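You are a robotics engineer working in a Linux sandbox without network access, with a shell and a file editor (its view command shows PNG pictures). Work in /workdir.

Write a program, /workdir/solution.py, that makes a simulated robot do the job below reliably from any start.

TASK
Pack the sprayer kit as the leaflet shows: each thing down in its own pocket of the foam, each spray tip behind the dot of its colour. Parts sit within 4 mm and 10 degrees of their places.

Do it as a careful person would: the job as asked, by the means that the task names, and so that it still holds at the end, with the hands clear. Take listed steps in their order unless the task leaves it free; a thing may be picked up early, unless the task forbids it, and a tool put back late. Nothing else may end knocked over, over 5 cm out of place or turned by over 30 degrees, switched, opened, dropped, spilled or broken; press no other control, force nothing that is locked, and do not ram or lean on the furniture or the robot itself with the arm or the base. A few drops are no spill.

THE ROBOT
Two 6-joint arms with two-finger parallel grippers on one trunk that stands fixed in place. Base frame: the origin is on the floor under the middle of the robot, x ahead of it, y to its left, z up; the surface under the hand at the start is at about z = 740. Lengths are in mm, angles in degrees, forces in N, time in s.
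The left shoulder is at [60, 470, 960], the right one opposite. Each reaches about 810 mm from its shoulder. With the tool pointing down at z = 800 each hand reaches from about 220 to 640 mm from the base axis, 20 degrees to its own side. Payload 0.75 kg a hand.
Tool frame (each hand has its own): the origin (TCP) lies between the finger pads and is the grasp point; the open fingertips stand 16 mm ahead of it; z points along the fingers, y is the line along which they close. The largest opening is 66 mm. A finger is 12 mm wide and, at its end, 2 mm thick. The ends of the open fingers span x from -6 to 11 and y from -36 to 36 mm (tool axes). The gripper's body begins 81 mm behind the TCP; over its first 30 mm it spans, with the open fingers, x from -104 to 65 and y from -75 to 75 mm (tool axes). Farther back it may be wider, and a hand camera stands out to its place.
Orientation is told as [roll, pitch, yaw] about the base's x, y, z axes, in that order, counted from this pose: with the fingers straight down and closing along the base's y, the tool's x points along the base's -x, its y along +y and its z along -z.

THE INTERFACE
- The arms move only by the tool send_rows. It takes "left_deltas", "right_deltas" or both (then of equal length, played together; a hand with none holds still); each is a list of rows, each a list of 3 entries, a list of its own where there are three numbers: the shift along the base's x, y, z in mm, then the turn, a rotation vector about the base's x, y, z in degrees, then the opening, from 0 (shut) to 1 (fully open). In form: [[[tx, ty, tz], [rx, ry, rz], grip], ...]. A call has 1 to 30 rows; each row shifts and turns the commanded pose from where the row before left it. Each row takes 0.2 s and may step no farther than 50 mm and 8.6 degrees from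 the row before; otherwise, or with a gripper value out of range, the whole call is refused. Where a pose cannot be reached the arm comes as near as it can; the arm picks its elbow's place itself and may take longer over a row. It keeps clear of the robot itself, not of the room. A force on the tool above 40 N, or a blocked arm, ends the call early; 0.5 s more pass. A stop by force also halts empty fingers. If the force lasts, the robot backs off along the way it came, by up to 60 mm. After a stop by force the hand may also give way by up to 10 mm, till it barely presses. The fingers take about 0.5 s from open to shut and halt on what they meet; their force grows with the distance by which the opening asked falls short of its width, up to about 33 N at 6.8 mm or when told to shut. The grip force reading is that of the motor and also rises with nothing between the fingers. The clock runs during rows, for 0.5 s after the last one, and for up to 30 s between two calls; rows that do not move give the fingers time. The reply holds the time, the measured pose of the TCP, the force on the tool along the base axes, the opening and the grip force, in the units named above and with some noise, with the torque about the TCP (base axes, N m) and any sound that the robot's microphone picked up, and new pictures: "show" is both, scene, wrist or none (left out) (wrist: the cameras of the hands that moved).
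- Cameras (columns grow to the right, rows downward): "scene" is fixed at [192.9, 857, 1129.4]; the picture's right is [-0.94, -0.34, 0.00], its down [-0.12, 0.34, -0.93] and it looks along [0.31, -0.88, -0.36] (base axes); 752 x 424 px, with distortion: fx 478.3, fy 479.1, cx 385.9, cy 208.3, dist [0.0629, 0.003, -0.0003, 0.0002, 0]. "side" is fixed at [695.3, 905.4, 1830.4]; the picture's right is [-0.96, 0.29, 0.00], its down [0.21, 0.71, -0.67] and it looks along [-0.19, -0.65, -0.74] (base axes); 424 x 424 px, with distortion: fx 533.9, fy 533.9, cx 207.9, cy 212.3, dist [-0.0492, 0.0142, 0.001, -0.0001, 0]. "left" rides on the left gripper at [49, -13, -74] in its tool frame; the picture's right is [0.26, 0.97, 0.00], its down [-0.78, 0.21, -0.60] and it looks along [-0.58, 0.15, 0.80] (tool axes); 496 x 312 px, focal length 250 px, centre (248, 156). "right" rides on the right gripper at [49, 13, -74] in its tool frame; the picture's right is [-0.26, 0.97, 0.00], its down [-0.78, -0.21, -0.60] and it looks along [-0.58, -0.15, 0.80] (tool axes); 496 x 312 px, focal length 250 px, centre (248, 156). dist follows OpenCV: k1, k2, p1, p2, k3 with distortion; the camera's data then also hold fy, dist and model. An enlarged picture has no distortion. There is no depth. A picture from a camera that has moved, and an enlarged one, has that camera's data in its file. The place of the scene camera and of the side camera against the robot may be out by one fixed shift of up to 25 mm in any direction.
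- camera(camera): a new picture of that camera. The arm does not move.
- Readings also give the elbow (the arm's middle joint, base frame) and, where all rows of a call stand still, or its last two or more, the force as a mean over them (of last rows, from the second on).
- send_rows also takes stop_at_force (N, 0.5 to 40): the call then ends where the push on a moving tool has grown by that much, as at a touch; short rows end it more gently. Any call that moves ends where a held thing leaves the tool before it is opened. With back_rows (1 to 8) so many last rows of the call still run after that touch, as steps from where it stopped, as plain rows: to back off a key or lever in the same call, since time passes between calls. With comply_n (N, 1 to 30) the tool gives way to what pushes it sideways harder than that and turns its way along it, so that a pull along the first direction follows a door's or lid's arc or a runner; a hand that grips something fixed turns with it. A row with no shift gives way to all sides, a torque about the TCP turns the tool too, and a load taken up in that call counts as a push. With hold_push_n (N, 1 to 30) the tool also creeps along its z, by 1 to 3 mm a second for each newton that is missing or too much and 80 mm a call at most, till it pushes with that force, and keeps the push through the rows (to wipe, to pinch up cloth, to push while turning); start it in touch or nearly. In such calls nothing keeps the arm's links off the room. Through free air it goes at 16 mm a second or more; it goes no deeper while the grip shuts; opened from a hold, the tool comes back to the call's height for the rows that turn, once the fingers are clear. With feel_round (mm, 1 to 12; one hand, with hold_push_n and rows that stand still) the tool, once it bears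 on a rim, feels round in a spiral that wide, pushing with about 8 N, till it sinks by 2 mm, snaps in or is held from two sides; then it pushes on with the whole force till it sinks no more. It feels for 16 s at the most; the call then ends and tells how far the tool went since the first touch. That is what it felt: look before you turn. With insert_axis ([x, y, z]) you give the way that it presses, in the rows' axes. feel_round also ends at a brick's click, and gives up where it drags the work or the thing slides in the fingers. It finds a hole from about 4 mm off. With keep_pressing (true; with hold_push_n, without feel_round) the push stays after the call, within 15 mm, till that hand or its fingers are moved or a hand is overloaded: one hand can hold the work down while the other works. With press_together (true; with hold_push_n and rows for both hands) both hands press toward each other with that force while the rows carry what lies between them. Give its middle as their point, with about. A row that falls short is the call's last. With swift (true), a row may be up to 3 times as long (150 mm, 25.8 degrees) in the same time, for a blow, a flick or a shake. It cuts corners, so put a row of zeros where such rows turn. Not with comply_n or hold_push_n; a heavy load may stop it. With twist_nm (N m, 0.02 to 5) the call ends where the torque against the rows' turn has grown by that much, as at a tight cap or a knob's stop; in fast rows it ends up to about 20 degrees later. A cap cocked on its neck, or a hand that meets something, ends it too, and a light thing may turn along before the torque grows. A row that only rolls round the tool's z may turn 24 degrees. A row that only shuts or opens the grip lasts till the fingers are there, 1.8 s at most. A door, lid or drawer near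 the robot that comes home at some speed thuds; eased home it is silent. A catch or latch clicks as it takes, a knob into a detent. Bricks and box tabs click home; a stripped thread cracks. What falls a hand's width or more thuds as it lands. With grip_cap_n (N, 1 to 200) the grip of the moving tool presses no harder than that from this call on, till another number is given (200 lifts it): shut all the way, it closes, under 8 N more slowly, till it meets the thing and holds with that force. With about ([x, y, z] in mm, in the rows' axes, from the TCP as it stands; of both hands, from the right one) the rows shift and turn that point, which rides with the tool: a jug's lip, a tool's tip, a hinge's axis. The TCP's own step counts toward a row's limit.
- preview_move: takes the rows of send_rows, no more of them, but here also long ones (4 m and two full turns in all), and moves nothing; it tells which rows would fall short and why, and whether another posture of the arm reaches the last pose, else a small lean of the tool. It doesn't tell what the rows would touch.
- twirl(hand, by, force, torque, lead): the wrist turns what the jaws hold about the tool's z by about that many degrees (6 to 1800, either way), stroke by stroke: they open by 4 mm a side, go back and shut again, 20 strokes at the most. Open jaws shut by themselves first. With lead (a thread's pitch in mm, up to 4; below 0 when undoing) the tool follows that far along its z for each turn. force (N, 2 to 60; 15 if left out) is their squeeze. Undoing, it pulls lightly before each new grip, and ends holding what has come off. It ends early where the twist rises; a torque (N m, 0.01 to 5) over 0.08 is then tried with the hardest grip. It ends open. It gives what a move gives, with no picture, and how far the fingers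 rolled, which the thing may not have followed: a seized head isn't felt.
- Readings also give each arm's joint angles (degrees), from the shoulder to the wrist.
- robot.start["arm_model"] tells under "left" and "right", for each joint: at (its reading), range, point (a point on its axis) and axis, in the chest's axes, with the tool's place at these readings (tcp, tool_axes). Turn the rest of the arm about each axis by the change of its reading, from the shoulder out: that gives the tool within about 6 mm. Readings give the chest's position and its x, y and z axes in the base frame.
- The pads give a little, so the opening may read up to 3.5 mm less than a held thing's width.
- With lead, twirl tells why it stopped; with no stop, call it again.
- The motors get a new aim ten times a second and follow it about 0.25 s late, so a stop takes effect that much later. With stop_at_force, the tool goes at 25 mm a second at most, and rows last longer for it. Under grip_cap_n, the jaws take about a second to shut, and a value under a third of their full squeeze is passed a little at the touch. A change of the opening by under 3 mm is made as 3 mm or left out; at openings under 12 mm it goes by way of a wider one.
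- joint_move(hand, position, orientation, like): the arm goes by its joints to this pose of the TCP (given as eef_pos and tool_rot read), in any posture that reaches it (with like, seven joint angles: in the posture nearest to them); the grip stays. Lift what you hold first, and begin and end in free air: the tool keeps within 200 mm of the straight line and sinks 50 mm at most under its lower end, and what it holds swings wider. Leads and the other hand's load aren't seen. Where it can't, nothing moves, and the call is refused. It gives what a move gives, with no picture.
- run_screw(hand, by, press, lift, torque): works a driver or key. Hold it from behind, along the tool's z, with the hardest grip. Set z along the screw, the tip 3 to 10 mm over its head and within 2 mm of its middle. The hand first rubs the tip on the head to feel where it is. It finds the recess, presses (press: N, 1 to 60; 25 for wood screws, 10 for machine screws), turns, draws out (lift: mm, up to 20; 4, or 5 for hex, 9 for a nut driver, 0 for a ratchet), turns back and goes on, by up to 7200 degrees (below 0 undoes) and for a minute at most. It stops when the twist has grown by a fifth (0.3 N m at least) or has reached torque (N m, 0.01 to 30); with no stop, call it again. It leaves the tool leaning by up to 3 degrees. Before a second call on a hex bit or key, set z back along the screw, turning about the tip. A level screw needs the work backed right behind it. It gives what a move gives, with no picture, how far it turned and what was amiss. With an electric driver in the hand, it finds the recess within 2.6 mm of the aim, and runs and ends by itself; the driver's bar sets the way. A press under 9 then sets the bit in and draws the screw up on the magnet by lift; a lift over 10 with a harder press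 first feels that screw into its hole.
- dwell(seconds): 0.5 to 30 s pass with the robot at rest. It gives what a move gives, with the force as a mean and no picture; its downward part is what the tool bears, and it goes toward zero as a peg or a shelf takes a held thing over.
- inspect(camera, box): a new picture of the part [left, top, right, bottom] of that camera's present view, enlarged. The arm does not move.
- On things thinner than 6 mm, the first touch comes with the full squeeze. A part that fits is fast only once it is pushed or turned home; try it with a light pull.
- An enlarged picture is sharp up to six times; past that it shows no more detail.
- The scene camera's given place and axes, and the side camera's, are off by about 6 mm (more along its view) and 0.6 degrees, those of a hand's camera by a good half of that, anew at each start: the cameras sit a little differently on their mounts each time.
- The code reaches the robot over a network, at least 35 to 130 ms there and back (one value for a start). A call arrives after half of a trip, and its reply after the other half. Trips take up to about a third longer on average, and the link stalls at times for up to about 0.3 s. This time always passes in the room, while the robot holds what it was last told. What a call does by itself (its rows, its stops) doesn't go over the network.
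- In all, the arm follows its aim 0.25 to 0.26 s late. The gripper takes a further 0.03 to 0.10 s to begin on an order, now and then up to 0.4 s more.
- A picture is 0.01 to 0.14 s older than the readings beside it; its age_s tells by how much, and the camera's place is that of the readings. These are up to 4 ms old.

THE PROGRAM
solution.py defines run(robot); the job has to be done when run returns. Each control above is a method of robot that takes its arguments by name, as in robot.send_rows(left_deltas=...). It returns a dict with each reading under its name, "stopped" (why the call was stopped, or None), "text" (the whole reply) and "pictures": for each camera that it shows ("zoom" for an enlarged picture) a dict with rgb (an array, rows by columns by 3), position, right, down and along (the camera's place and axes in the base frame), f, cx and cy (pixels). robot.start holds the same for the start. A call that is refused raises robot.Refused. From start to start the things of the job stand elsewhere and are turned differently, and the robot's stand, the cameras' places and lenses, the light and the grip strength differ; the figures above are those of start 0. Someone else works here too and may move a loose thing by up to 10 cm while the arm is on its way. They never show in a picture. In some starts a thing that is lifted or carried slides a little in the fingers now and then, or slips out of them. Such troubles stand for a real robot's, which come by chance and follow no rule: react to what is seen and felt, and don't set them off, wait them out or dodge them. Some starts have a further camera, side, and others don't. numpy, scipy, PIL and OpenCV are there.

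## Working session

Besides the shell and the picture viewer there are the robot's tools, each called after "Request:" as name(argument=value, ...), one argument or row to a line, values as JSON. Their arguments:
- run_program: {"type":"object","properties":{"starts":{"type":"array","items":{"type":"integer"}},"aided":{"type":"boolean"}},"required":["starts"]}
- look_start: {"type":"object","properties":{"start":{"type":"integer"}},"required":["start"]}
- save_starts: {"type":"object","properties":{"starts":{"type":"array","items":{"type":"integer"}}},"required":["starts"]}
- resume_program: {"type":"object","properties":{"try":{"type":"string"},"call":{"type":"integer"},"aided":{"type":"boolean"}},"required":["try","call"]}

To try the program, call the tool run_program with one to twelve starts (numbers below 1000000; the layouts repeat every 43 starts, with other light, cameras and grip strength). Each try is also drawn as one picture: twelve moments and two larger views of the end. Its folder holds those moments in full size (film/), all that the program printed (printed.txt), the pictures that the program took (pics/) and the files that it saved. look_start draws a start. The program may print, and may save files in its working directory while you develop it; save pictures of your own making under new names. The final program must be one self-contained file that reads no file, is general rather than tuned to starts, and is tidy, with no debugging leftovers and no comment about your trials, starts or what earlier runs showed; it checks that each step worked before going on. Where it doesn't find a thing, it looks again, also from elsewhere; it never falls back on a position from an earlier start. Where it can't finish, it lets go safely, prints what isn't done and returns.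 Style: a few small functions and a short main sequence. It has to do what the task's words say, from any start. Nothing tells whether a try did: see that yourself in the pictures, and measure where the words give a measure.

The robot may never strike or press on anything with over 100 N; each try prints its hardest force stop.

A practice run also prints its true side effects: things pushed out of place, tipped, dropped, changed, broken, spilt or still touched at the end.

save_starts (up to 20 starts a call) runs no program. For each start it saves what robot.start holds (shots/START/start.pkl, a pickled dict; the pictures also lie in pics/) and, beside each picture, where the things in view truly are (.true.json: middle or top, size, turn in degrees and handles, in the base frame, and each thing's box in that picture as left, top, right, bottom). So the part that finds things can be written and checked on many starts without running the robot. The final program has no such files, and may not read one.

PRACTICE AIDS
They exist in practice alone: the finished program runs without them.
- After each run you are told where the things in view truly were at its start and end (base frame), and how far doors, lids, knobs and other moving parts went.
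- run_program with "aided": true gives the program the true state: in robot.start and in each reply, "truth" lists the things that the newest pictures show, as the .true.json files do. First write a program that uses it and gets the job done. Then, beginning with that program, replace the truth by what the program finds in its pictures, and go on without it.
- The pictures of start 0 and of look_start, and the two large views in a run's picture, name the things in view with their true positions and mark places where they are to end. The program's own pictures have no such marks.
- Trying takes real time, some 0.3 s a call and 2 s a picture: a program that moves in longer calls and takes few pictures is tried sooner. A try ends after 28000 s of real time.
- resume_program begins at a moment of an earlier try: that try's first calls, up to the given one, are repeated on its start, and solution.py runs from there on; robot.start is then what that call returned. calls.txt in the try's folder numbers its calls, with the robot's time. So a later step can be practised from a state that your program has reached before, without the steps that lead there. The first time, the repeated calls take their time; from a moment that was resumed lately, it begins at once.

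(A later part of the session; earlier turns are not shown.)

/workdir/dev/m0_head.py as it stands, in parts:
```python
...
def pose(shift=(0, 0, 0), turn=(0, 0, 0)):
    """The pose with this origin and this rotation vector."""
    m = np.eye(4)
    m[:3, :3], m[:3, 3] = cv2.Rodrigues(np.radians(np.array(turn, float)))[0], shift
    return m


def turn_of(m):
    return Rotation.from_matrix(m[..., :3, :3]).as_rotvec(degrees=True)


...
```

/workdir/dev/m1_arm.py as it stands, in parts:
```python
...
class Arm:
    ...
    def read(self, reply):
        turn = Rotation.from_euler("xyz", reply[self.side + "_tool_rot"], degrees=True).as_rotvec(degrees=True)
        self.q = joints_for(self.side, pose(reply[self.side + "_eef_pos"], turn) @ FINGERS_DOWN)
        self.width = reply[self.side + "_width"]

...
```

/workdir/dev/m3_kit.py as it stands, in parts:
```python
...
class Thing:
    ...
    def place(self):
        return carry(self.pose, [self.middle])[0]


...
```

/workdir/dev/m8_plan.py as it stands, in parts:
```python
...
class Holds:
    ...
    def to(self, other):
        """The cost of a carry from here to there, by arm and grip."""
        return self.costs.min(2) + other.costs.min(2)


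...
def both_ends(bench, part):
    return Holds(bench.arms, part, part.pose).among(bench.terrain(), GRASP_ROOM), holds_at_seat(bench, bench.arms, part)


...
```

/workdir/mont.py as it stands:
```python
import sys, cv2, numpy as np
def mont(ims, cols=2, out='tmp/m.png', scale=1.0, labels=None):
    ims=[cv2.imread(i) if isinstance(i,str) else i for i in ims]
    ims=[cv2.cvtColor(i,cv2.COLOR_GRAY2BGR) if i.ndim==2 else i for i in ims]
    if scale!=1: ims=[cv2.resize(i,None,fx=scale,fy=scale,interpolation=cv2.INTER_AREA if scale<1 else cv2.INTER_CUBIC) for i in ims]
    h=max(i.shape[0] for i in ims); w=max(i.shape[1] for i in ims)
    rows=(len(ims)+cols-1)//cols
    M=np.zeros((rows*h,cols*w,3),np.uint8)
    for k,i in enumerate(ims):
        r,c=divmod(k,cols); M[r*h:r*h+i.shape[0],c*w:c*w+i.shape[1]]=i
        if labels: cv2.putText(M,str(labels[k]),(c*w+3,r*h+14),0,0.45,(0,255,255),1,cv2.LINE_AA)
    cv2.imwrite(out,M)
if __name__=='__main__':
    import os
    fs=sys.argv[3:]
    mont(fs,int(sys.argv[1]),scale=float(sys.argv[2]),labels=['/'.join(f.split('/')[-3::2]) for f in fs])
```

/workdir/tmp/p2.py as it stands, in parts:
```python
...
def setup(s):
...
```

```bash
cd /workdir && cat dev/m6*.py dev/m7*.py
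```

```text
# ---------------------------------------------------------------- looking over the table

class Bench:
    """The arms and all that is known about the things on the table.

    clutter is the height of whatever has no model: walls, the leaflet, cartons. It starts out cautious."""

    def __init__(self, robot):
        self.robot, self.arms = robot, [Arm(robot, side) for side in SHOULDER]
        self.box, self.board, self.parts = kit_box(), board(), []
        near = (abs(table_cells(10)) <= [740, 560]).all(2)
        self.clutter, self.bare = np.where(near, TABLE + 280, WALL), np.zeros_like(near)
        self.dice, self.box_lost, self.dragged = np.random.default_rng(0), False, np.zeros(3)

    def bodies(self, *but):
        """The (pose, solid) pairs of everything that lies somewhere known."""
        return [(thing.pose, solid) for thing in [self.box, self.board] + self.parts
                if thing.pose is not None and thing not in but for solid in thing.solids]

    def terrain(self, *but):
        return Terrain(self.clutter, self.bodies(*but))

    def level_at(self, point):
        """The height of what a part lies on here."""
        for thing, top in ((self.board, 8), (self.box, FOAM)):
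            if thing.pose is not None and (abs(carry(inv(thing.pose), [point])[0]) < thing.points.max(0))[:2].all():
                return TABLE + top
        return TABLE

    def over_box(self, point):
        return self.level_at(point) == TABLE + FOAM

    def contents(self):
        return [part for part in self.parts if part.pose is not None and self.over_box(part.place)]

    def move_box(self, to):
        """Note that the box, and what lies in it, has moved over the table to this pose."""
        to = pose((to[0, 3], to[1, 3], TABLE)) @ spin(np.degrees(np.arctan2(to[1, 0], to[0, 0])))
        for part in self.contents():
            part.pose = to @ inv(self.box.pose) @ part.pose
        self.box.pose = to


def snap(arm):
    return View(arm, arm.robot.camera(camera=arm.side)["pictures"][arm.side])


def park_pose(arm):
    return pose((280, 0.9 * SHOULDER[arm.side][1], 1090)) @ FINGERS_DOWN


def take_turn(bench, arm):
    """Get the other arm out of this one's way."""
    for other in bench.arms:
        if other is not arm and norm((other.tool - park_pose(other))[:3, 3]) > 80:
            travel(other, park_pose(other), bench.terrain())


def glance(arm, tool, terrain):
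    """A picture from this pose, or from as far as the arm gets toward it."""
    try:
        travel(arm, tool, terrain)
    except Trouble as trouble:
        print(trouble)
    return snap(arm)


def look_around(bench, arm, target, distance, count):
    """Pictures of a place: the first from as nearly above as is convenient, the others from other sides."""
    take_turn(bench, arm)
    terrain = bench.terrain()
    tools, costs = viewpoints(arm, target, distance, terrain)
    eyes, apart, views = (tools @ arm.lens)[:, :3, 3], np.full(len(tools), distance), []
    for _ in range(count):
        best = (costs + 0.03 * np.nan_to_num(abs(arm.joints(tools) - arm.q).max(1)) - 25 * apart / distance).argmin()
        apart = np.minimum(apart, norm(eyes - eyes[best], axis=1))
        views.append(glance(arm, tools[best], terrain))
    return views


def look_with_either(bench, target, distance, count):
    """The same, by the arm that has the wider choice of places to look from, counting in the way there."""
    def effort(arm):
        costs = viewpoints(arm, target, distance, bench.terrain())[1]
        return np.minimum(costs, 30).mean() + norm(arm.tool[:3, 3] - target) / 80

    return look_around(bench, min(bench.arms, key=effort), target, distance, count)


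def survey(bench, distance):
    """Overlapping pictures of all that the arms can reach."""
    route = [(x, y) for x, ys in ((250, (590, 420, 250, 80)), (620, (80, 250, 420, 590)), (440, (590, 420, 250, 60)))
             for y in ys]
    return [look_around(bench, arm, (x, y * np.sign(SHOULDER[arm.side][1]), TABLE), distance, 1)[0]
            for arm in bench.arms for x, y in route]


def map_clutter(bench, views):
    """Lower the clutter to the lowest line of sight that ends on the table or on a known thing."""
    heights, free = TABLE + np.arange(5, 300, 10), False
    for view in views:
        clear = (view.painted("table") | view.covered(bench.bodies(), 9)) & view.unblocked()
        clear = cv2.morphologyEx(clear.astype(np.uint8), cv2.MORPH_OPEN, np.ones((5, 5)))
        free = free | np.dstack([view.overhead(clear, 10, z) > 0.9 for z in heights])
    top = np.where(free.any(2), heights[free.argmax(2)], WALL)
    low = top < TABLE + 80
    before_table = ~np.maximum.accumulate(low, 0) & low.any(0)
    top = cv2.dilate(np.where(low | before_table, TABLE, top), np.ones((3, 3)))
    bench.clutter = np.minimum(bench.clutter, top)


def map_table(bench, views):
    """Mark the cells that lie safely on the table's top."""
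    green = sum(view.overhead(view.painted("table"), 10, TABLE) for view in views) > 1.8
    _, labels, sizes, _ = cv2.connectedComponentsWithStats(cv2.erode(green.astype(np.uint8), np.ones((3, 3))))
    large = np.isin(labels, np.nonzero(sizes[:, cv2.CC_STAT_AREA] > 40)[0]) & (labels > 0)
    outline = cv2.convexHull(cv2.findNonZero(large.astype(np.uint8)))
    bench.bare = cv2.fillConvexPoly(np.zeros(green.shape, np.uint8), outline, 1) > 0


def footprint(points, size, n, grow=0.0):
    """The outline of these points from above, filled in on a grid of 2 n + 1 cells."""
    mask = np.zeros((2 * n + 1, 2 * n + 1), np.float32)
    grown = (points[:, None, 1::-1] + ring(grow, 0, n=8)[:, :2]).reshape(-1, 2)
    cv2.fillConvexPoly(mask, cv2.convexHull(((grown / size + n) * 16).astype(np.int32)), 1, shift=4)
    return mask


def scan(thing, views, known, level=TABLE):
    """The poses on this level at which the thing's colours stand out most: three for each of its rests."""
    size = max(2.5, thing.radius / 20)
    cells, n = table_cells(size), int((thing.radius + 12) / size) + 4
    solids, clear = [solid for solid in thing.solids if solid.colour in SHADES], [view.unblocked(known) for view in views]

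    @functools.cache
    def evidence(colour, height):
        sums = sum(view.overhead(np.dstack([view.painted(colour) & ok, ok]), size, level + height)
                   for view, ok in zip(views, clear))
        return sums[..., 0] / (sums[..., 1] + 0.3)

    def score(lie):
        shapes = [carry(lie, solid.points) for solid in solids]
        inner, outer = (np.max([footprint(p, size, n, grow) for p in shapes], 0) for grow in (5, 5 + 3 * size))
        around, insides = (outer - inner) / (outer - inner).sum(), {}
        for solid, points in zip(solids, shapes):
            key = solid.colour, round(float(points[:, 2].mean()) / 8) * 8
            insides[key] = np.maximum(insides.get(key, 0), footprint(points, size, n))
        return np.mean([cv2.filter2D(evidence(*key), -1, inside / inside.sum() - around)
                        for key, inside in insides.items()], 0)

    for rest in thing.rests:
        lies = [spin(yaw) @ rest for yaw in np.arange(0, 360, 90 * size / thing.radius)]
        scores = np.array([score(lie) for lie in lies])
        best = scores.max(0)
        for _ in range(3):
            at = np.unravel_index(best.argmax(), best.shape)
            yield pose((*cells[at], level)) @ lies[scores[:, at[0], at[1]].argmax()]
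            best[norm(cells - cells[at], axis=2) < 0.7 * thing.radius] = -1


# ---------------------------------------------------------------- the box, and calibration on it

def calibrate(bench, sightings):
    """Find the arms' errors and the box's pose that explain all (view, fit) pairs."""
    spread = np.r_[([4] * 6 + [4, 4, 8] + [0.5] * 3 + [2.5] * 3 + [0.5] * 2) * 2, 100, 100, 20]
    floor = np.diag(np.square([0.25] * 3 + [0.08] * 3))
    weights = [inv(np.linalg.cholesky(fit.doubt[:6, :6] + floor)) for _, fit in sightings]
    start = bench.box.pose

    def misfit(x):
        for arm, errors in zip(bench.arms, x[:-3].reshape(2, -1)):
            arm.set_errors(errors)
        bench.box.pose = start @ pose((x[-3], x[-2], 0), (0, 0, x[-1]))
        errors = np.array([inv(bench.box.pose) @ view.camera @ fit.seen for view, fit in sightings])
        errors = np.c_[errors[:, :3, 3], turn_of(errors)]
        return np.array([w @ error for w, error in zip(weights, errors)])

    x, trust = np.zeros(len(spread)), np.ones((len(sightings), 1))
    for _ in range(4):
        x = least_squares(lambda x: np.r_[(misfit(x) * trust).ravel(), x / spread], x, x_scale=spread, max_nfev=4).x
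        trust = 1 / np.hypot(1, norm(misfit(x), axis=1, keepdims=True) / 5)
    return misfit(x)


def sight_box(bench, view, guess):
    """A good fit of the box around a guess that may be some centimetres out, or None."""
    inside = [(guess @ inv(bench.box.pose) @ part.pose, solid) for part in bench.contents() for solid in part.solids]
    for start in sorted(grid(*[range(-30, 31, 15)] * 2, *[[0]] * 4).reshape(-1, 6), key=norm):
        fit = Fit(bench.box, guess, [view], (30, 30, 30, 5, 5, 6), (12, 8, 5, 3, 2), inside, guess, start)
        if fit.quality > 0.8 and fit.count > 150:
            fit.seen = inv(view.camera) @ fit.pose
            return fit
    return None


def by_sight(thing, at, views, others=()):
    """The views in the order of how well they would show the thing at this pose."""
    return sorted(views, key=lambda view: -len(visible_edges(thing, at, view, others)[0])
                  / norm((view.camera - at)[:3, 3]))


def find_box(bench, views):
    """Give the box the pose that these views show; tells whether they do."""
    for rough in scan(bench.box, views, [(SAME, STAND)]):
        for view, guess in itertools.product(by_sight(bench.box, rough, views)[:4], (rough, rough @ spin(180))):
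            fit = sight_box(bench, view, guess)
            if fit:
                bench.move_box(fit.pose)
                return True
    return False


def add_sightings(bench, views, sightings):
    for view in views:
        fit = sight_box(bench, view, bench.box.pose)
        if fit:
            sightings.append((view, fit))
            calibrate(bench, sightings)


def study_box(bench, arm):
    """Pictures of the box from postures that differ as much as they can."""
    take_turn(bench, arm)
    terrain = bench.terrain()
    options = [viewpoints(arm, carry(bench.box.pose, [(x, 0, FOAM)])[0], distance, terrain)
               for x in (-70, 0, 70) for distance in (190, 270)]
    tools, costs = map(np.concatenate, zip(*options))
    costs += terrain.cost(raised(tools, -35), OPEN)
    joints = arm.joints(tools[costs < costs.min() + 14])
    apart = np.full(len(joints), 1e3)
    for _ in range(8):
        q = joints[apart.argmax()]
        apart = np.minimum(apart, norm((joints - q) * [2, 1.5, 1, 1, 1, 0.5], axis=1))
        yield glance(arm, arm.tool_at(q), terrain)


def box_as_seen(bench, view):
    """The box's pose as the arm that took this picture has it in this posture. Follows the box when it slides."""
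    load = view.arm.load
    others = bench.bodies(bench.box) + [(view.tool @ load.held, solid) for solid in (load.solids if load else ())]
    frame = pose(view.tool[:3, 3], turn_of(bench.box.pose))
    fit = Fit(bench.box, bench.box.pose, [view], (3, 3, 2, 0.2, 0.2, 0.7), (6, 4, 2, 1), others, frame)
    say("  box  q %.2f n %d" % (fit.quality, fit.count), fit.change)  # DEV
    note("box", fit.pose)  # DEV
    if fit.quality > 0.55:
        bench.move_box(fit.pose)
        return fit.pose
    if len(visible_edges(bench.box, bench.box.pose, view, others)[0]) > 60:
        bench.box_lost = True
        raise Trouble("the box is not where it was")
    return bench.box.pose


# ---------------------------------------------------------------- finding the parts

def overlap(thing, at, views, others):
    """How well the thing's outline and the patch of its colours cover each other, from 0 to 1."""
    both = either = 0
    for view in views:
        inside, clear = view.covered([(at, solid) for solid in thing.solids], 1), view.unblocked(others)
        near = cv2.distanceTransform((~inside).astype(np.uint8), cv2.DIST_L2, 3) < 0.4 * np.sqrt(inside.sum())
        painted = near & np.any([view.painted(solid.colour) for solid in thing.solids if solid.colour in SHADES], 0)
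        both, either = both + (inside & painted & clear).sum(), either + ((inside | painted) & clear).sum()
    return both / max(either, 30)


def candidates(bench, thing, views, level):
    """Where the thing may lie, as (merit, pose) pairs: flat on the table, or anyhow at about this level in the box."""
    others, colours = bench.bodies(thing), {None} | {solid.colour for solid in thing.solids}
    known = [(at, solid) for at, solid in bench.bodies(thing, bench.board) + [(SAME, STAND)]
             if level == TABLE or solid.colour in colours]
    for rough in scan(thing, views, known, level):
        middle = carry(rough, [thing.middle])[0]
        if bench.over_box(middle) != (level > TABLE):
            continue
        nearest = by_sight(thing, rough, views, others)[:4]
        for guess in rough, about(middle, (0, 0, 180)) @ rough:
            if level == TABLE:
                guess = raised(guess, bench.level_at(middle) - TABLE)
                fit = Fit(thing, guess, nearest, (10, 10, 0.1, 0.1, 0.1, 10), (10, 6, 4, 3), others)
            else:
                fit = best_fit(thing, guess, nearest, (6, 6, 10, 12, 12, 10), others)
            yield fit.quality ** 2 * overlap(thing, fit.pose, nearest, known) * (1 - tilt(rough) / 3000), fit.pose


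def find(bench, thing, views, levels=(TABLE,)):
    """Give the thing the best pose that these views offer; tells whether that is good enough."""
    found = [pair for level in levels for pair in candidates(bench, thing, views, level)]
    merit, best = max(found + [(0, None)], key=lambda pair: pair[0])
    say("  find", thing.name, "%.2f" % merit, None if best is None else (carry(best, [thing.middle])[0], round(tilt(best))), np.sort([m for m, _ in found])[::-1][:6].round(2).tolist())  # DEV
    note("find", thing.name, best, len(views))  # DEV
    thing.pose = best if merit > 0.22 else None
    return thing.pose is not None


def search(bench, place, shows):
    """Look around a place, then all over the table, till the views pass this test; tells whether they did."""
    place = np.append(place[:2], TABLE + 20)
    return shows(look_with_either(bench, place, 320, 4)) or shows(survey(bench, 380))


def read_dots(bench, views):
    """The tips' colours in the order of the dots, from left to right."""
    def share(colour, x):
        dot = [(bench.box.pose, Solid(None, np.vstack([ring(3, z, x, DOTS_Y) for z in (FOAM, FOAM + 0.1)])))]
        return sum((view.painted(colour) & view.covered(dot, 1) & view.unblocked()).sum() for view in views)

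    shares = {(colour, x): share(colour, x) for colour in TIP_COLOURS for x in TIPS_X}
    return max(itertools.permutations(TIP_COLOURS), key=lambda order: sum(map(shares.get, zip(order, TIPS_X))))


def check(bench, part):
    """Measure from three sides how a part lies in the box."""
    views = look_with_either(bench, part.place, 115 + part.radius, 3)
    for view, box in [(view, box_as_seen(bench, view)) for view in views]:
        view.offset = bench.box.pose @ inv(box)
    fit = best_fit(part, part.pose, views, (3, 3, 5, 8, 8, 3), bench.bodies(part))
    say("  check", part.name, "q %.2f n %d" % (fit.quality, fit.count), fit.change)  # DEV
    note("check", part.name, part.pose, fit.pose, [view.offset for view in views], [p.pose for p in bench.parts], bench.box.pose)  # DEV
    if fit.quality < 0.6:
        part.lose("is not where it was put")
    part.pose, part.doubtful = fit.pose, False


def seated(bench, part):
    """Whether the part lies in its pocket, with room to spare on what the job allows."""
    if part.pose is None:
        return False
    errors = inv(bench.box.pose @ part.seat) @ part.pose @ part.twins
    error = errors[norm(turn_of(errors), axis=1).argmin()]
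    shift, rise = carry(error, [part.middle])[0] - part.middle, (carry(error, part.points) - part.points)[:, 2].max()
    return bool(norm(shift) < 3.3 and rise < 4 and norm(turn_of(error)) < 12)
```

```bash
cd /workdir && cat dev/m8*.py dev/m9*.py
```

```text
# ---------------------------------------------------------------- planning a carry

LIFT = 85.0
GRASP_ROOM, RELEASE_ROOM = 12.0, 6.0
DETOUR, HOPELESS = 40.0, 300.0


class Holds:
    """What it costs to hold a thing at a pose, by arm, grip and twin."""

    def __init__(self, arms, thing, at, grips=None):
        self.arms, self.grips, self.poses = arms, grips or thing.grips, at @ thing.twins
        self.tools = self.poses @ np.array([grip.tool for grip in self.grips])[:, None]
        lean, skew = tilt(self.tools @ FINGERS_DOWN), self.tools[..., 2, 1]
        unease = (lean / 28) ** 2 + 1000 * (lean > 62) + 100 * skew ** 2 + [[grip.cost / 2] for grip in self.grips]
        self.costs = np.array([arm.strain(self.tools) + arm.strain(raised(self.tools, LIFT)) / 2 + unease
                               for arm in arms])

    def among(self, terrain, room, height=0.0):
        """Add the cost of coming near other things with the fingers this much wider than the thing."""
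        i, j = np.nonzero(self.costs.min(0) < HOPELESS)
        widths = np.array([grip.width for grip in self.grips])
        self.costs[:, i, j] += terrain.cost(raised(self.tools[i, j], height), widths[i] + room)
        return self

    def to(self, other):
        """The cost of a carry from here to there, by arm and grip."""
        return self.costs.min(2) + other.costs.min(2)


def holds_at_seat(bench, arms, part, grips=None):
    """The more steeply the camera looks down on a part, the more exactly it can be set in."""
    holds = Holds(arms, part, bench.box.pose @ part.seat, grips).among(bench.terrain(part), RELEASE_ROOM, 5)
    for arm, costs in zip(arms, holds.costs):
        costs += (np.degrees(np.arccos(holds.tools[..., 2, :3] @ unit(arm.lens[:3, 3]))) / 12) ** 2
    return holds


def both_ends(bench, part):
    return Holds(bench.arms, part, part.pose).among(bench.terrain(), GRASP_ROOM), holds_at_seat(bench, bench.arms, part)


class Carry:
    """The best arm and grip between two Holds; start is the first pose, turned to suit the grip."""

    def __init__(self, first, last):
        costs = first.to(last)
        a, g = np.unravel_index(costs.argmin(), costs.shape)
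        self.arm, self.grip, self.cost = first.arms[a], first.grips[g], costs[a, g]
        self.start = first.poses[first.costs[a, g].argmin()]


def firm_ground(bench, terrain):
    """Which of the terrain's cells can bear a part: bare table, foam, and the flat tops of packed bottles."""
    top = terrain.layers[..., 0]
    firm = cv2.resize(bench.bare.astype(np.uint8), top.shape[::-1], interpolation=cv2.INTER_NEAREST) & (top <= TABLE)
    patches = [(bench.box, rectangle(-172, 172, -127, 127, 0), 1)] + [(bench.box, pocket, 0) for pocket in pockets()]
    patches += [(part, rectangle(-17, 17, -44, 26, 0), 1) for part in bench.parts
                if part.name == "bottle" and seated(bench, part)]
    for thing, outline, value in patches:
        cv2.fillPoly(firm, [terrain.index(carry(thing.pose, outline))[:, ::-1].astype(np.int32)], value)
    return firm > 0


def resting_places(bench, part, terrain):
    """Random poses in which the part would rest safely, clear of all else; most of them within reach of both arms."""
    firm = firm_ground(bench, terrain)
    cells = table_cells(terrain.CELL)[firm]
    farthest = np.max([norm(cells - shoulder[:2], axis=1) for shoulder in SHOULDER.values()], 0)
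    chance = np.where(farthest < 730, 1, 0.03)
    for x, y in bench.dice.choice(cells, 6000, p=chance / chance.sum()):
        rest = part.rests[bench.dice.integers(len(part.rests)) * bench.dice.integers(2)]
        at = pose((x, y, 0)) @ spin(bench.dice.uniform(0, 360)) @ rest
        under = carry(at, part.skin)
        cell = tuple(terrain.index(under).T)
        level = terrain.layers[cell][:, 0].max()
        borne = under[firm[cell] & (terrain.layers[cell][:, 0] > level - 1), :2].astype(np.float32)
        if len(borne) > 5 and terrain.layers[cell][:, 1].max() < level + 1:
            margin = cv2.pointPolygonTest(cv2.convexHull(borne), carry(at, [part.middle])[0, :2], True)
            if margin > 0.3 * np.ptp(part.points, axis=0).min():
                yield raised(at, level)


def plan(bench, part):
    """The next carry of this part: to its seat or, if that is awkward, to a stop from which it is easier."""
    here, seat = both_ends(bench, part)
    way, part.stop, terrain = Carry(here, seat), None, bench.terrain(part)
    best = way.cost if way.cost < HOPELESS else np.inf

    def by_way_of(stop):
        return here.to(stop).min() + min(stop.to(seat).min(), HOPELESS) + DETOUR + tilt(stop.poses[0]) / 3

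    if best > DETOUR and seat.costs.min() < HOPELESS:
        places = itertools.islice(resting_places(bench, part, terrain), 1200 // int(len(part.twins) ** 0.5))
        for stop in sorted((Holds(bench.arms, part, at) for at in places), key=by_way_of)[:150]:
            if by_way_of(stop) < best and by_way_of(stop.among(terrain, GRASP_ROOM)) < best:
                way, part.stop, best = Carry(here, stop), stop.poses[0], by_way_of(stop)
    say(part.name, way.arm.side, "cost %.0f total %.0f lean %.0f" % (way.cost, best, tilt(way.start @ way.grip.tool @ FINGERS_DOWN)), "" if part.stop is None else ("stop", part.stop[:3, 3], round(tilt(part.stop))))  # DEV
    return way


def destination(bench, arm):
    """Where the load is to go: as planned, unless it has shifted too much in the fingers for that."""
    part, terrain = arm.load, bench.terrain()
    grips = [Grip(inv(part.held), part.width)]

    def holds_at(stop):
        if stop is None:
            return holds_at_seat(bench, [arm], part, grips)
        return Holds([arm], part, stop, grips).among(terrain, RELEASE_ROOM)

    if holds_at(part.stop).costs.min() >= HOPELESS:
        part.stop = min(itertools.islice(resting_places(bench, part, terrain), 300), default=part.stop,
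                        key=lambda stop: holds_at(stop).costs.min())
    holds = holds_at(part.stop)
    return holds.poses[holds.costs.argmin()]


def room_for_box(bench, shift, terrain):
    """Whether the box can slide this far and stay on the table without touching anything."""
    swept = np.vstack([carry(pose(share * shift) @ bench.box.pose, bench.box.skin) for share in (0.25, 0.5, 0.75, 1)])
    swept = swept[(abs(carry(inv(bench.box.pose), swept)) > bench.box.points.max(0) + 1)[:, :2].any(1)]
    footing = ((carry(pose(shift) @ bench.box.pose, rectangle(-100, 100, -80, 80, 0))[:, :2] - CORNER) / 10).astype(int)
    return terrain.depth(swept)[1] < 1 and bench.bare[tuple(footing.clip(0, np.array(bench.bare.shape) - 1).T)].all()


def helpful_shift(bench, part):
    """How far to slide the box if it stands too far off for this part, or too close to it."""
    def hardship(shift):
        bench.move_box(pose(shift) @ home)
        cost = sum(min(holds.costs.min(), 2 * HOPELESS) for holds in both_ends(bench, part))
        bench.move_box(home)
        return cost

    home, terrain, choice = bench.box.pose, bench.terrain(bench.box, *bench.contents()), np.zeros(3)
    best = hardship(choice)
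    for shift in sorted(grid(*[range(-175, 176, 25)] * 2, [0]).reshape(-1, 3), key=norm)[1:]:
        effort = 1.5 * DETOUR + 0.3 * norm(shift)
        if effort < best and room_for_box(bench, shift, terrain):
            best, choice = min((best, choice), (effort + hardship(shift), shift), key=lambda pair: pair[0])
    return choice


# ---------------------------------------------------------------- picking and putting

def reach(arm, tool, tolerance=1.5):
    """Go to a nearby pose, and again if the arm comes to rest off it."""
    for _ in range(3):
        arm.step(arm.joints(tool))
        if norm((arm.tool - tool)[:3, 3]) < tolerance and norm(turn_of(inv(arm.tool) @ tool)) < tolerance / 3:
            return


def rise(arm, height):
    arm.step(arm.joints(raised(arm.tool, height)))


def lower(arm, tool, patience):
    """Creep down to this pose, till the arm lags that far behind; tells how far short it ends."""
    lag = 0.0
    trace = ""  # DEV
    while lag < patience and (short := arm.tool[2, 3] - tool[2, 3]) > 1:
        trace += "(%.1f %.1f %.1f|%.0f)" % (*(tool - arm.tool)[:3, 3], lag)  # DEV
        arm.nudge([*(0.5 * (tool - arm.tool)[:2, 3]), -2])
        lag = max(lag + 2 - short + arm.tool[2, 3] - tool[2, 3], 0)
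    say("    ", trace, (tool - arm.tool)[:3, 3], turn_of(tool @ inv(arm.tool)))  # DEV
    return arm.tool[2, 3] - tool[2, 3]


def lookout(arm, tool, height, terrain):
    """A pose at this height over a grasp, from which the camera has the grasp in the middle of its picture."""
    heading = unit(np.cross(tool[:3, 1], UP))
    tools = np.array([pose(height * (UP + share * heading)) @ tool for share in np.arange(-1.2, 1.3, 0.2)])
    seen = carry(inv(tools @ arm.lens), [tool[:3, 3]])[:, 0]
    return tools[(pose_costs(arm, tools, terrain, OPEN) + 100 * (unit(seen)[:, 1] + 0.1) ** 2).argmin()]


def look_closely(bench, arm, part):
    """Correct the part's pose from a picture taken near it."""
    fit = best_fit(part, part.pose, [snap(arm)], (6, 6, 0.8, 1, 1, 6), bench.bodies(part))
    say("  close q %.2f n %d" % (fit.quality, fit.count), fit.change)  # DEV
    note("close", part.name, part.pose, fit.pose)  # DEV
    if fit.quality < 0.62:
        part.lose("is not where it was")
    part.pose = fit.pose


def pick(bench, part, way):
    arm, grip, terrain = way.arm, way.grip, bench.terrain()
    take_turn(bench, arm)
    part.pose, arm.opening = way.start, OPEN
    travel(arm, lookout(arm, part.pose @ grip.tool, LIFT, terrain), terrain)
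    look_closely(bench, arm, part)
    reach(arm, lookout(arm, part.pose @ grip.tool, 45, terrain), 4)
    look_closely(bench, arm, part)
    arm.opening = min(grip.width + GRASP_ROOM, OPEN)
    reach(arm, raised(part.pose @ grip.tool, 35), 3)
    reach(arm, part.pose @ grip.tool)
    arm.set_opening(0, grip_cap_n=part.squeeze)
    view = snap(arm)
    fit = Fit(part, part.pose, [view], (2, 2, 0.1, 0.2, 0.2, 3), (3, 2, 1, 1), bench.bodies(part))
    say("  grip %.1f/%.1f q %.2f n %d" % (arm.width, grip.width, fit.quality, fit.count), fit.change, (inv(part.pose @ grip.tool) @ arm.tool)[:3, 3])  # DEV
    note("grip", part.name, part.pose, fit.pose)  # DEV
    if not -4 < arm.width - grip.width < 2:
        part.lose("is not properly between the fingers")
    arm.load, part.pose, part.held, part.width = part, None, inv(view.tool) @ fit.pose, grip.width
    rise(arm, LIFT)
    look_at_load(arm)


def look_at_load(arm):
    """Notice whether the part has shifted in the fingers; gives the picture."""
    view, part = snap(arm), arm.load
    same = Fit(part, view.tool @ part.held, [view], (0.1,) * 6, (1, 1))
    moved = best_fit(part, view.tool @ part.held, [view], (5, 0.5, 5, 1.5, 10, 1.5), frame=view.tool)
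    say("  held q %.2f n %d | q %.2f n %d" % (same.quality, same.count, moved.quality, moved.count), moved.change)  # DEV
    note("held", part.name, same.pose, moved.pose)  # DEV
    if moved.quality > max(same.quality + 0.15, 0.6):
        part.held = inv(view.tool) @ moved.pose
    return view


def set_in(bench, arm, goal):
    """Lower the load into its pocket; where it meets the foam instead, try again along a spiral."""
    part, terrain, in_box = arm.load, bench.terrain(), inv(bench.box.pose) @ goal
    depth = FOAM - part.seat[2, 3]
    spare = terrain.depth(carry(raised(goal @ inv(part.held), -1), finger_skin(part.width + RELEASE_ROOM)))[0]

    def aim():
        view = look_at_load(arm)
        return box_as_seen(bench, view) @ in_box @ inv(part.held)

    tool = aim()
    for attempt in range(12):
        reach(arm, raised(tool, depth + 16))
        tool = aim()
        beside = pose(carry(spin(137.5 * attempt), [(0.75 * np.sqrt(attempt), 0, 0)])[0]) @ tool
        arm.step(arm.joints(raised(beside, depth + 7)))
        if lower(arm, raised(beside, min(spare, 5)), 8) < max(depth - 12, 2.5):
            break
    say("  tries", attempt + 1, "spare %.1f" % spare)  # DEV
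    return bench.box.pose @ in_box


def put(bench, arm):
    """Set the load down, in its pocket or at its stop, and let go."""
    part, goal = arm.load, destination(bench, arm)
    take_turn(bench, arm)
    travel(arm, raised(goal @ inv(part.held), LIFT), bench.terrain())
    if part.stop is None:
        goal = set_in(bench, arm, goal)
    else:
        view = look_at_load(arm)
        seen = box_as_seen(bench, view) @ inv(bench.box.pose) @ goal if bench.over_box(goal[:3, 3]) else goal
        reach(arm, raised(seen @ inv(part.held), 10))
        lower(arm, raised(seen @ inv(part.held), -3), 5)
    arm.load, part.pose, part.doubtful = None, goal, part.stop is None
    arm.set_opening(part.width + RELEASE_ROOM)
    rise(arm, 30)
    arm.opening = OPEN
    rise(arm, LIFT - 30)


def drag_box(bench, shift):
    """Slide the box over the table, by the place on its wall that lies in line with its middle."""
    box, terrain = bench.box, bench.terrain()
    here = Holds(bench.arms, box, box.pose).among(terrain, GRASP_ROOM)
    here.costs += (np.cross(here.tools[..., :3, 3] - box.place, unit(shift))[..., 2] / 8) ** 2
    way = Carry(here, Holds(bench.arms, box, pose(shift) @ box.pose))
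    say("drag", shift, way.arm.side, "cost %.0f" % way.cost, way.grip.tool[:3, 3])  # DEV
    if way.cost >= HOPELESS:
        raise Trouble("there is no hold on the box")
    arm, steps = way.arm, int(norm(shift) / 20) + 1
    take_turn(bench, arm)
    arm.opening = way.grip.width + GRASP_ROOM
    travel(arm, raised(box.pose @ way.grip.tool, 60), terrain)
    tool = box_as_seen(bench, snap(arm)) @ way.grip.tool
    reach(arm, raised(tool, 25), 3)
    reach(arm, tool, 3)
    arm.set_opening(0, grip_cap_n=15)
    bench.box_lost = True
    for step in range(steps):
        arm.step(arm.joints(pose(shift * (step + 1) / steps) @ tool))
        bench.move_box(pose(shift / steps) @ box.pose)
        bench.dragged += shift / steps
    arm.set_opening(way.grip.width + GRASP_ROOM)
    rise(arm, 60)
    arm.opening = OPEN


# ---------------------------------------------------------------- the job

def back_off(bench):
    """After a mishap: notice a lost load, free empty fingers, and lift the hands."""
    for arm in bench.arms:
        if arm.load and arm.width < arm.load.width - 5:
            arm.load.last_place, arm.load = arm.tool[:3, 3], None
        if not arm.load and arm.opening < OPEN:
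            arm.set_opening(max(arm.opening, arm.width + RELEASE_ROOM))
        if arm.tool[2, 3] < TABLE + LIFT + 30:
            rise(arm, TABLE + LIFT + 40 - arm.tool[2, 3])
        arm.opening = arm.opening if arm.load else OPEN


def persist(bench, step, *about_what, times=30):
    """Repeat a step for as long as it says that there is more to do, backing off after each mishap."""
    mishap = False
    for _ in range(times):
        try:
            if mishap:
                back_off(bench)
            mishap = False
            if not step(bench, *about_what):
                return
        except (Trouble, bench.robot.Refused) as trouble:
            print(trouble)
            say("TROUBLE", trouble)  # DEV
            mishap = True


def tidy_up(bench):
    """Find the box again if need be, or set down what a hand holds; tells whether there was such a thing to do."""
    holding = [arm for arm in bench.arms if arm.load]
    if bench.box_lost:
        bench.box_lost = not search(bench, bench.box.place, functools.partial(find_box, bench))
    elif holding:
        put(bench, holding[0])
    else:
        return False
    return True


def pack(bench, part):
    """Take the next step toward having this part in its pocket; tells whether there are more."""
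    if tidy_up(bench):
        return True
    if part.pose is None:
        levels = (TABLE, TABLE + 32, TABLE + 58)
        found = search(bench, part.last_place, lambda views: find(bench, part, views, levels))
        part.doubtful = found and bench.over_box(part.place)
        return found
    if part.doubtful:
        check(bench, part)
        return True
    if seated(bench, part):
        return False
    shift = helpful_shift(bench, part)
    if shift.any():
        drag_box(bench, shift)
        return True
    way = plan(bench, part)
    if way.cost < HOPELESS:
        pick(bench, part, way)
    return way.cost < HOPELESS


def return_box(bench):
    """Slide the box back to where it stood."""
    if tidy_up(bench):
        return True
    if norm(bench.dragged) < 15:
        return False
    drag_box(bench, -bench.dragged)
    return True


def take_stock(bench):
    """Find the box, calibrate both arms on it, then find the parts; tells whether that has to be done anew."""
    for arm in bench.arms:
        arm.jump(arm.joints(park_pose(arm)))
    views, sightings = survey(bench, bench.dice.uniform(400, 430)), []
    if not find_box(bench, views):
        return True
    add_sightings(bench, by_sight(bench.box, bench.box.pose, views)[:8], sightings)
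    map_clutter(bench, views)
    for arm in bench.arms[::-1]:
        add_sightings(bench, study_box(bench, arm), sightings)
    say(len(sightings), "rms", calibrate(bench, sightings).std().round(2), "box", bench.box.pose[:2, 3], turn_of(bench.box.pose)[2])  # DEV
    note("cal", [(a.offsets, a.lens, a.foot) for a in bench.arms], bench.box.pose)  # DEV
    if any(sum(view.arm is arm for view, _ in sightings) < 4 for arm in bench.arms):
        return True
    tips = [tip(*pair) for pair in zip(read_dots(bench, [view for view, _ in sightings]), TIPS_X)]
    bench.parts = [sprayer(), bottle(-12), bottle(50), hank(), battery(), brush(), adaptor(), cup(), funnel(),
                   *tips[::-1], spare_filter(105), spare_filter(145)]
    for thing in [bench.board] + sorted(bench.parts, key=lambda part: -part.radius):
        find(bench, thing, views)
    map_clutter(bench, views)
    map_table(bench, views)
    note("found", [t.pose for t in [bench.board] + bench.parts], bench.clutter, bench.bare)  # DEV
    return False


def clear_hands(bench):
    """Park both hands; what one still holds it first lowers onto whatever lies below."""
    for arm in bench.arms:
        if arm.load:
            lower(arm, raised(arm.tool, TABLE - arm.tool[2, 3]), 6)
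            arm.load = None
            arm.set_opening(OPEN)
            rise(arm, LIFT)
        travel(arm, park_pose(arm), bench.terrain())


def report(bench):
    left = [part.name for part in bench.parts if part.doubtful or not seated(bench, part)]
    if not bench.parts:
        print("Not done: the box was not found, so nothing is packed.")
    elif left:
        print("Not done: not known to lie in its pocket:", ", ".join(left))
    elif norm(bench.dragged) > 40:
        print("Not done: all is packed, but the box is not back in its place.")
    else:
        print("Done: each part was seen to lie in its pocket.")


def run(robot):
    bench = Bench(robot)
    persist(bench, take_stock, times=3)
    for _ in range(2):
        for part in bench.parts:
            part.doubtful |= seated(bench, part)
            persist(bench, pack, part)
    persist(bench, return_box, times=8)
    persist(bench, clear_hands, times=3)
    report(bench)
```

```bash
cd /workdir && cat dev/log.py dev/rp.py dev/truth.py tmp/p2.py; ls runs
```

```text
# ---- development only
import pickle as _pk, time as _tm, traceback as _tb
_L = []
def note(tag, *x): _L.append(("note", tag, x))
def say(*a):
    with open("say.txt", "a") as f: print(*a, file=f)
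def _pack(r):
    r = dict(r)
    if r.get("pictures"): r["pictures"] = {k: {**p, "rgb": cv2.imencode(".png", p["rgb"])[1]} for k, p in r["pictures"].items()}
    return r
class _Log:
    def __init__(s, robot): s.r = robot; s.start = robot.start; s.Refused = robot.Refused; _L.append(("start", {}, _pack(robot.start)))
    def __getattr__(s, n):
        def f(**k):
            r = getattr(s.r, n)(**k); _L.append((n, k, _pack(r))); return r
        return f
_run = run
def run(robot):
    np.set_printoptions(precision=1, suppress=True, linewidth=170); t = _tm.process_time()
    try: _run(_Log(robot))
    except Exception: print(_tb.format_exc())
    finally:
        if type(robot).__name__ != "Replay": _pk.dump(_L, open("log.pkl", "wb"))
        print("cpu %.0f s, %d calls" % (_tm.process_time() - t, sum(l[0] != "note" for l in _L)))
"load logs; replay"
import sys,glob,pickle,cv2,numpy as np,os,time
sys.path.insert(0,'/workdir'); sys.path.insert(0,'/workdir/dev')
from mont import mont
np.set_printoptions(precision=2,suppress=True,linewidth=170)
for f in sorted(glob.glob('/workdir/dev/m[0-9]_*.py')): exec(compile(open(f).read(),f,'exec'))
def note(*a): pass
def say(*a): pass
def unpack(r):
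    if isinstance(r,dict) and r.get('pictures'): r={**r,'pictures':{k:{**p,'rgb':cv2.imdecode(p['rgb'],1)} for k,p in r['pictures'].items()}}
    return r
def loadlog(run): return pickle.load(open(glob.glob(f'/workdir/runs/{run}*/log.pkl')[0],'rb'))
class Replay:
    replay=True
    class Refused(Exception): pass
    def __init__(s,L): s.start=unpack(L[0][2]); s.C=[l for l in L[1:] if l[0]!='note']; s.i=0
    def __getattr__(s,n):
        def f(**k):
            m,kk,r=s.C[s.i]; s.i+=1
            assert m==n,(s.i,m,n)
            return unpack(r)
        return f
def allviews(L):
    "bench with the final calibration, and every picture as (index in log, last note, View)"
    b=Bench(Replay(L)); arms={a.side:a for a in b.arms}; V=[]; tag=None
    for i,(n,k,r) in enumerate(L[1:],1):
        if n=='note':
            tag=(k,r)
            if k=='cal':
                for a,o in zip(b.arms,r[0]): a.offsets,a.lens,a.foot=o
                b.box.pose=r[1]
        elif n in('camera','inspect'):
            p=unpack(r)['pictures']; v=View(arms[k['camera']],p.get('zoom') or p[k['camera']]); v.tag=tag; v.i=i; V.append(v)
        elif 'left_width' in r or 'right_width' in r:
            for a in b.arms:
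                if a.side+'_width' in r: a.read(r)
    return b,V
def bgr(v): return v.rgb[...,::-1].clip(0,255).astype(np.uint8).copy()
def draw(model,at,v,others=(),im=None,col=(255,0,255)):
    im=bgr(v) if im is None else im; pts,_,_=visible_edges(model,at,v,others)
    for q in v.project(carry(inv(v.camera)@at,pts)): cv2.circle(im,tuple((q*16).astype(int)),12,col,-1,cv2.LINE_AA,4)
    return im
def allparts(): return {p.name:p for p in [sprayer(),bottle(-12),hank(),battery(),brush(),adaptor(),cup(),funnel(),tip('grey',154),tip('green',124),tip('red',94),spare_filter(105)]}
def tagged(L,V,tag):
    "(view, note payload) for notes that follow their picture"
    out=[]
    for i,l in enumerate(L):
        if l[0]=='note' and l[1]==tag: out.append(([v for v in V if v.i<i][-1],l[2]))
    return out
def crop(im,v,at,part,half=70,size=300):
    c=v.project(carry(inv(v.camera)@at,[part.middle]))[0]; k=size/2/half
    return cv2.warpAffine(im,np.array([[k,0,size/2-k*c[0]],[0,k,size/2-k*c[1]]]),(size,size),flags=cv2.INTER_CUBIC),lambda q:(q-c)*k+size/2
def show(v,part,at,half=70,size=300,box=None,text='',others=()):
    im,f=crop(cv2.convertScaleAbs(bgr(v),alpha=1.3),v,at,part,half,size)
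    for m,a,col,o in [(part,at,(255,0,255),others)]+([(kit_box(),box,(0,255,255),[(at,s) for s in part.solids])] if box is not None else []):
        pts=visible_edges(m,a,v,o)[0]
        for q in f(v.project(carry(inv(v.camera)@a,pts))): cv2.circle(im,tuple((q*16).astype(int)),14,col,-1,cv2.LINE_AA,4)
    cv2.putText(im,text,(3,12),0,0.4,(0,255,0)); return im
def sheet(ims,n,fn='/workdir/tmp/m.png'):
    ims=list(ims); ims+=[0*ims[0]]*(-len(ims)%n); cv2.imwrite(fn,np.vstack([np.hstack(ims[i:i+n]) for i in range(0,len(ims),n)]))
import json,glob,numpy as np
def things(s):
    th={}
    for f in sorted(glob.glob(f'/workdir/shots/{s}/pics/*.true.json')):
        for t in json.load(open(f))['things']: th[(t['name'],tuple(t['centre']))]=t
    return list(th.values())
exec(open('/workdir/dev/rp.py').read())
from truth import things
def setup(s):
    T=things(s); st=pickle.load(open(f'/workdir/shots/{s}/start.pkl','rb'))
    class R: start=st
    b=Bench(R); b.dice=np.random.default_rng(0)
    b.parts=[sprayer(),bottle(-12),bottle(50),hank(),battery(),brush(),adaptor(),cup(),funnel(),tip('grey',154),tip('green',124),tip('red',94),spare_filter(105),spare_filter(145)]
    for p in [b.box,b.board]+b.parts:
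        key=p.name.split()[-1]; t=[t for t in T if key in t['name']][0]; T.remove(t)
        r=spin(t['yaw'])@p.rests[1 if t['tilt']>30 else 0]
        c=carry(r,[p.middle])[0]; p.pose=pose((t['centre'][0]-c[0],t['centre'][1]-c[1],TABLE+(8 if t['foot_top_z'][0]>745 else 0)))@r
    c=table_cells(10); xb=b.box.pose[0,3]
    x0=b.board.pose[0,3]-90
    b.clutter=np.where((c[...,1]>b.board.pose[1,3]-290)&(c[...,0]<x0+480),TABLE,WALL)
    b.bare=(b.clutter==TABLE)&(c[...,0]>x0)&(c[...,1]<500)
    return b
if __name__=='__main__':
  for s in map(int,sys.argv[1:]):
    b=setup(s); t0=time.process_time(); out=[]
    for p in b.parts:
        o=p.name.split()[-1][:5]+':'
        for k in range(4):
            sh=helpful_shift(b,p)
            if sh.any(): o+='DRAG%s '%sh[:2]; b.move_box(pose(sh)@b.box.pose); b.dragged+=sh; continue
            c=plan(b,p)
            if c.cost>=HOPELESS: o+='FAIL'; break
            o+='%s%.0f/%.0f '%(c.arm.side[0],c.cost,tilt(c.start@c.grip.tool@FINGERS_DOWN))
            if p.stop is None: break
            p.pose=p.stop; o+="@%.0f,%.0f "%(carry(p.pose,p.points)[:,2].min()-TABLE,tilt(p.pose))
        p.pose=b.box.pose@p.seat
        if o.count("/")!=1 or c.cost>20 or 'DRAG' in o: out.append(o)
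    print(s,' '.join(out),'cpu %.0f'%(time.process_time()-t0),flush=True)
002_start1
003_start0
004_start2
005_start1
005_start2
005_start5
006_start3
007_start0
008_start0
009_start0
010_start0
011_start0
012_start0
013_start0
014_start0
014_start7
015_start0
016_start0
017_start0
018_start0
019_start16
019_start3
019_start4
019_start5
019_start8
020_start13
020_start15
020_start2
020_start5
020_start7
020_start8
021_start7
022_start1
022_start10
022_start12
022_start5
022_start6
022_start9
023_start10
023_start7
```

```bash
cd /workdir && time python3 tmp/p2.py 15 16 8 4 3 1 && cat > tmp/p3.py <<'E'
exec(open('/workdir/tmp/p2.py').read().split("if __name__")[0])
for s in range(20):
    b=setup(s); p=b.parts[0]; here,seat=both_ends(b,p)
    print(s,'box',b.box.pose[:2,3],round(turn_of(b.box.pose)[2]),'spr',p.place[:2],round(turn_of(p.pose)[2]),'here',here.costs.min((1,2)).round(),'seat',seat.costs.min((1,2)).round(),'direct',here.to(seat).min(1).round())
E
python3 tmp/p3.py
```

```text
15 spray:l2/3 @0,3 l12/43 @37,3 l10/48 @37,3 l12/48 @37,3  bottl:l0/0 @0,0 l26/45  hank:DRAG[-75.  25.] l6/25  batte:r5/35 @59,0 l50/30  brush:l2/25 @59,0 r10/40  adapt:r4/35 @59,0 l3/25  cup:r3/35 @59,0 l2/25  tip:r2/30 @59,0 l3/25  tip:r1/20 @37,0 l2/25  tip:r2/25 @37,0 l2/25  filte:r6/40 @59,0 l2/25  filte:r1/20 @37,0 l2/25  cpu 24
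16 spray:l2/18 @0,3 l14/53 @37,3 r138/53  bottl:l1/20 @0,0 r4/35  bottl:l0/0 @0,0 r2/25  hank:l0/0 @0,0 r5/20  adapt:r25/20  cpu 12
8 brush:l1/15 @59,0 r3/25  tip:r0/5 @37,0 l3/25  filte:r174/48 @59,0 l3/25  cpu 24
4 bottl:l0/5 @0,0 r6/30  bottl:l0/0 @0,0 r8/35  hank:l3/30 @59,0 r5/20  brush:l2/30 @59,0 r3/25  adapt:DRAG[-50.  50.] r0/10 @59,0 l8/40  funne:r0/10 @59,0 l3/25  cpu 18
3 bottl:l0/0 @0,0 r3/30  filte:r50/42  cpu 9
1 batte:r52/28  cpu 7
0 box [547. -60.] -93 spr [619. 277.] -92 here [   1. 9285.] seat [11. 15.] direct [  24. 9308.]
1 box [423.  24.] -90 spr [453. 343.] -91 here [   1. 9285.] seat [   2. 1020.] direct [    6. 10314.]
2 box [ 396. -131.] -88 spr [522. 246.] -103 here [   1. 9285.] seat [12.  2.] direct [  28. 9288.]
3 box [407. -79.] -85 spr [521. 282.] -93 here [   1. 9285.] seat [3. 2.] direct [   7. 9288.]
4 box [487. -28.] 2 spr [582. 291.] -84 here [   1. 9285.] seat [2. 2.] direct [   9. 9288.]
5 box [483. -81.] -89 spr [568. 275.] -90 here [   1. 9285.] seat [8. 2.] direct [  17. 9288.]
6 box [454.   9.] -87 spr [567. 352.] -92 here [   1. 9285.] seat [ 2. 14.] direct [   6. 9306.]
7 box [482.   4.] -94 spr [569. 343.] -97 here [   1. 9285.] seat [   2. 3041.] direct [    9. 12335.]
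8 box [389.  19.] 82 spr [468. 355.] -90 here [   1. 9285.] seat [2. 2.] direct [   5. 9289.]
9 box [445.  -2.] -89 spr [523. 355.] -89 here [   1. 9285.] seat [ 2. 12.] direct [   6. 9302.]
10 box [425. -27.] -89 spr [532. 334.] -109 here [   1. 9285.] seat [2. 3.] direct [  13. 9290.]
11 box [511.  13.] -92 spr [558. 389.] -94 here [   1. 9285.] seat [   2. 9286.] direct [   18. 18572.]
12 box [406. -39.] -97 spr [528. 315.] -82 here [   1. 9285.] seat [2. 3.] direct [   5. 9289.]
13 box [542.  -7.] -91 spr [611. 356.] -85 here [   1. 9285.] seat [   3. 9286.] direct [    9. 18572.]
14 box [ 412. -122.] -92 spr [532. 243.] -88 here [   1. 9285.] seat [8. 2.] direct [  14. 9288.]
15 box [547.  33.] 89 spr [609. 362.] -84 here [   1. 9285.] seat [1014.    3.] direct [9288. 9289.]
16 box [619. -82.] -87 spr [661. 301.] -103 here [   1. 9285.] seat [9286.   18.] direct [9300. 9312.]
17 box [457. -88.] -81 spr [515. 305.] -103 here [   1. 9285.] seat [11.  2.] direct [ 535. 9288.]
18 box [ 392. -147.] -89 spr [520. 236.] -96 here [   1. 9285.] seat [33.  2.] direct [1050. 9288.]
19 box [496.  19.] -89 spr [577. 354.] -93 here [   1. 9285.] seat [   2. 3049.] direct [    7. 12343.]
real	1m2.567s
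user	1m37.900s
sys	0m1.216s
```

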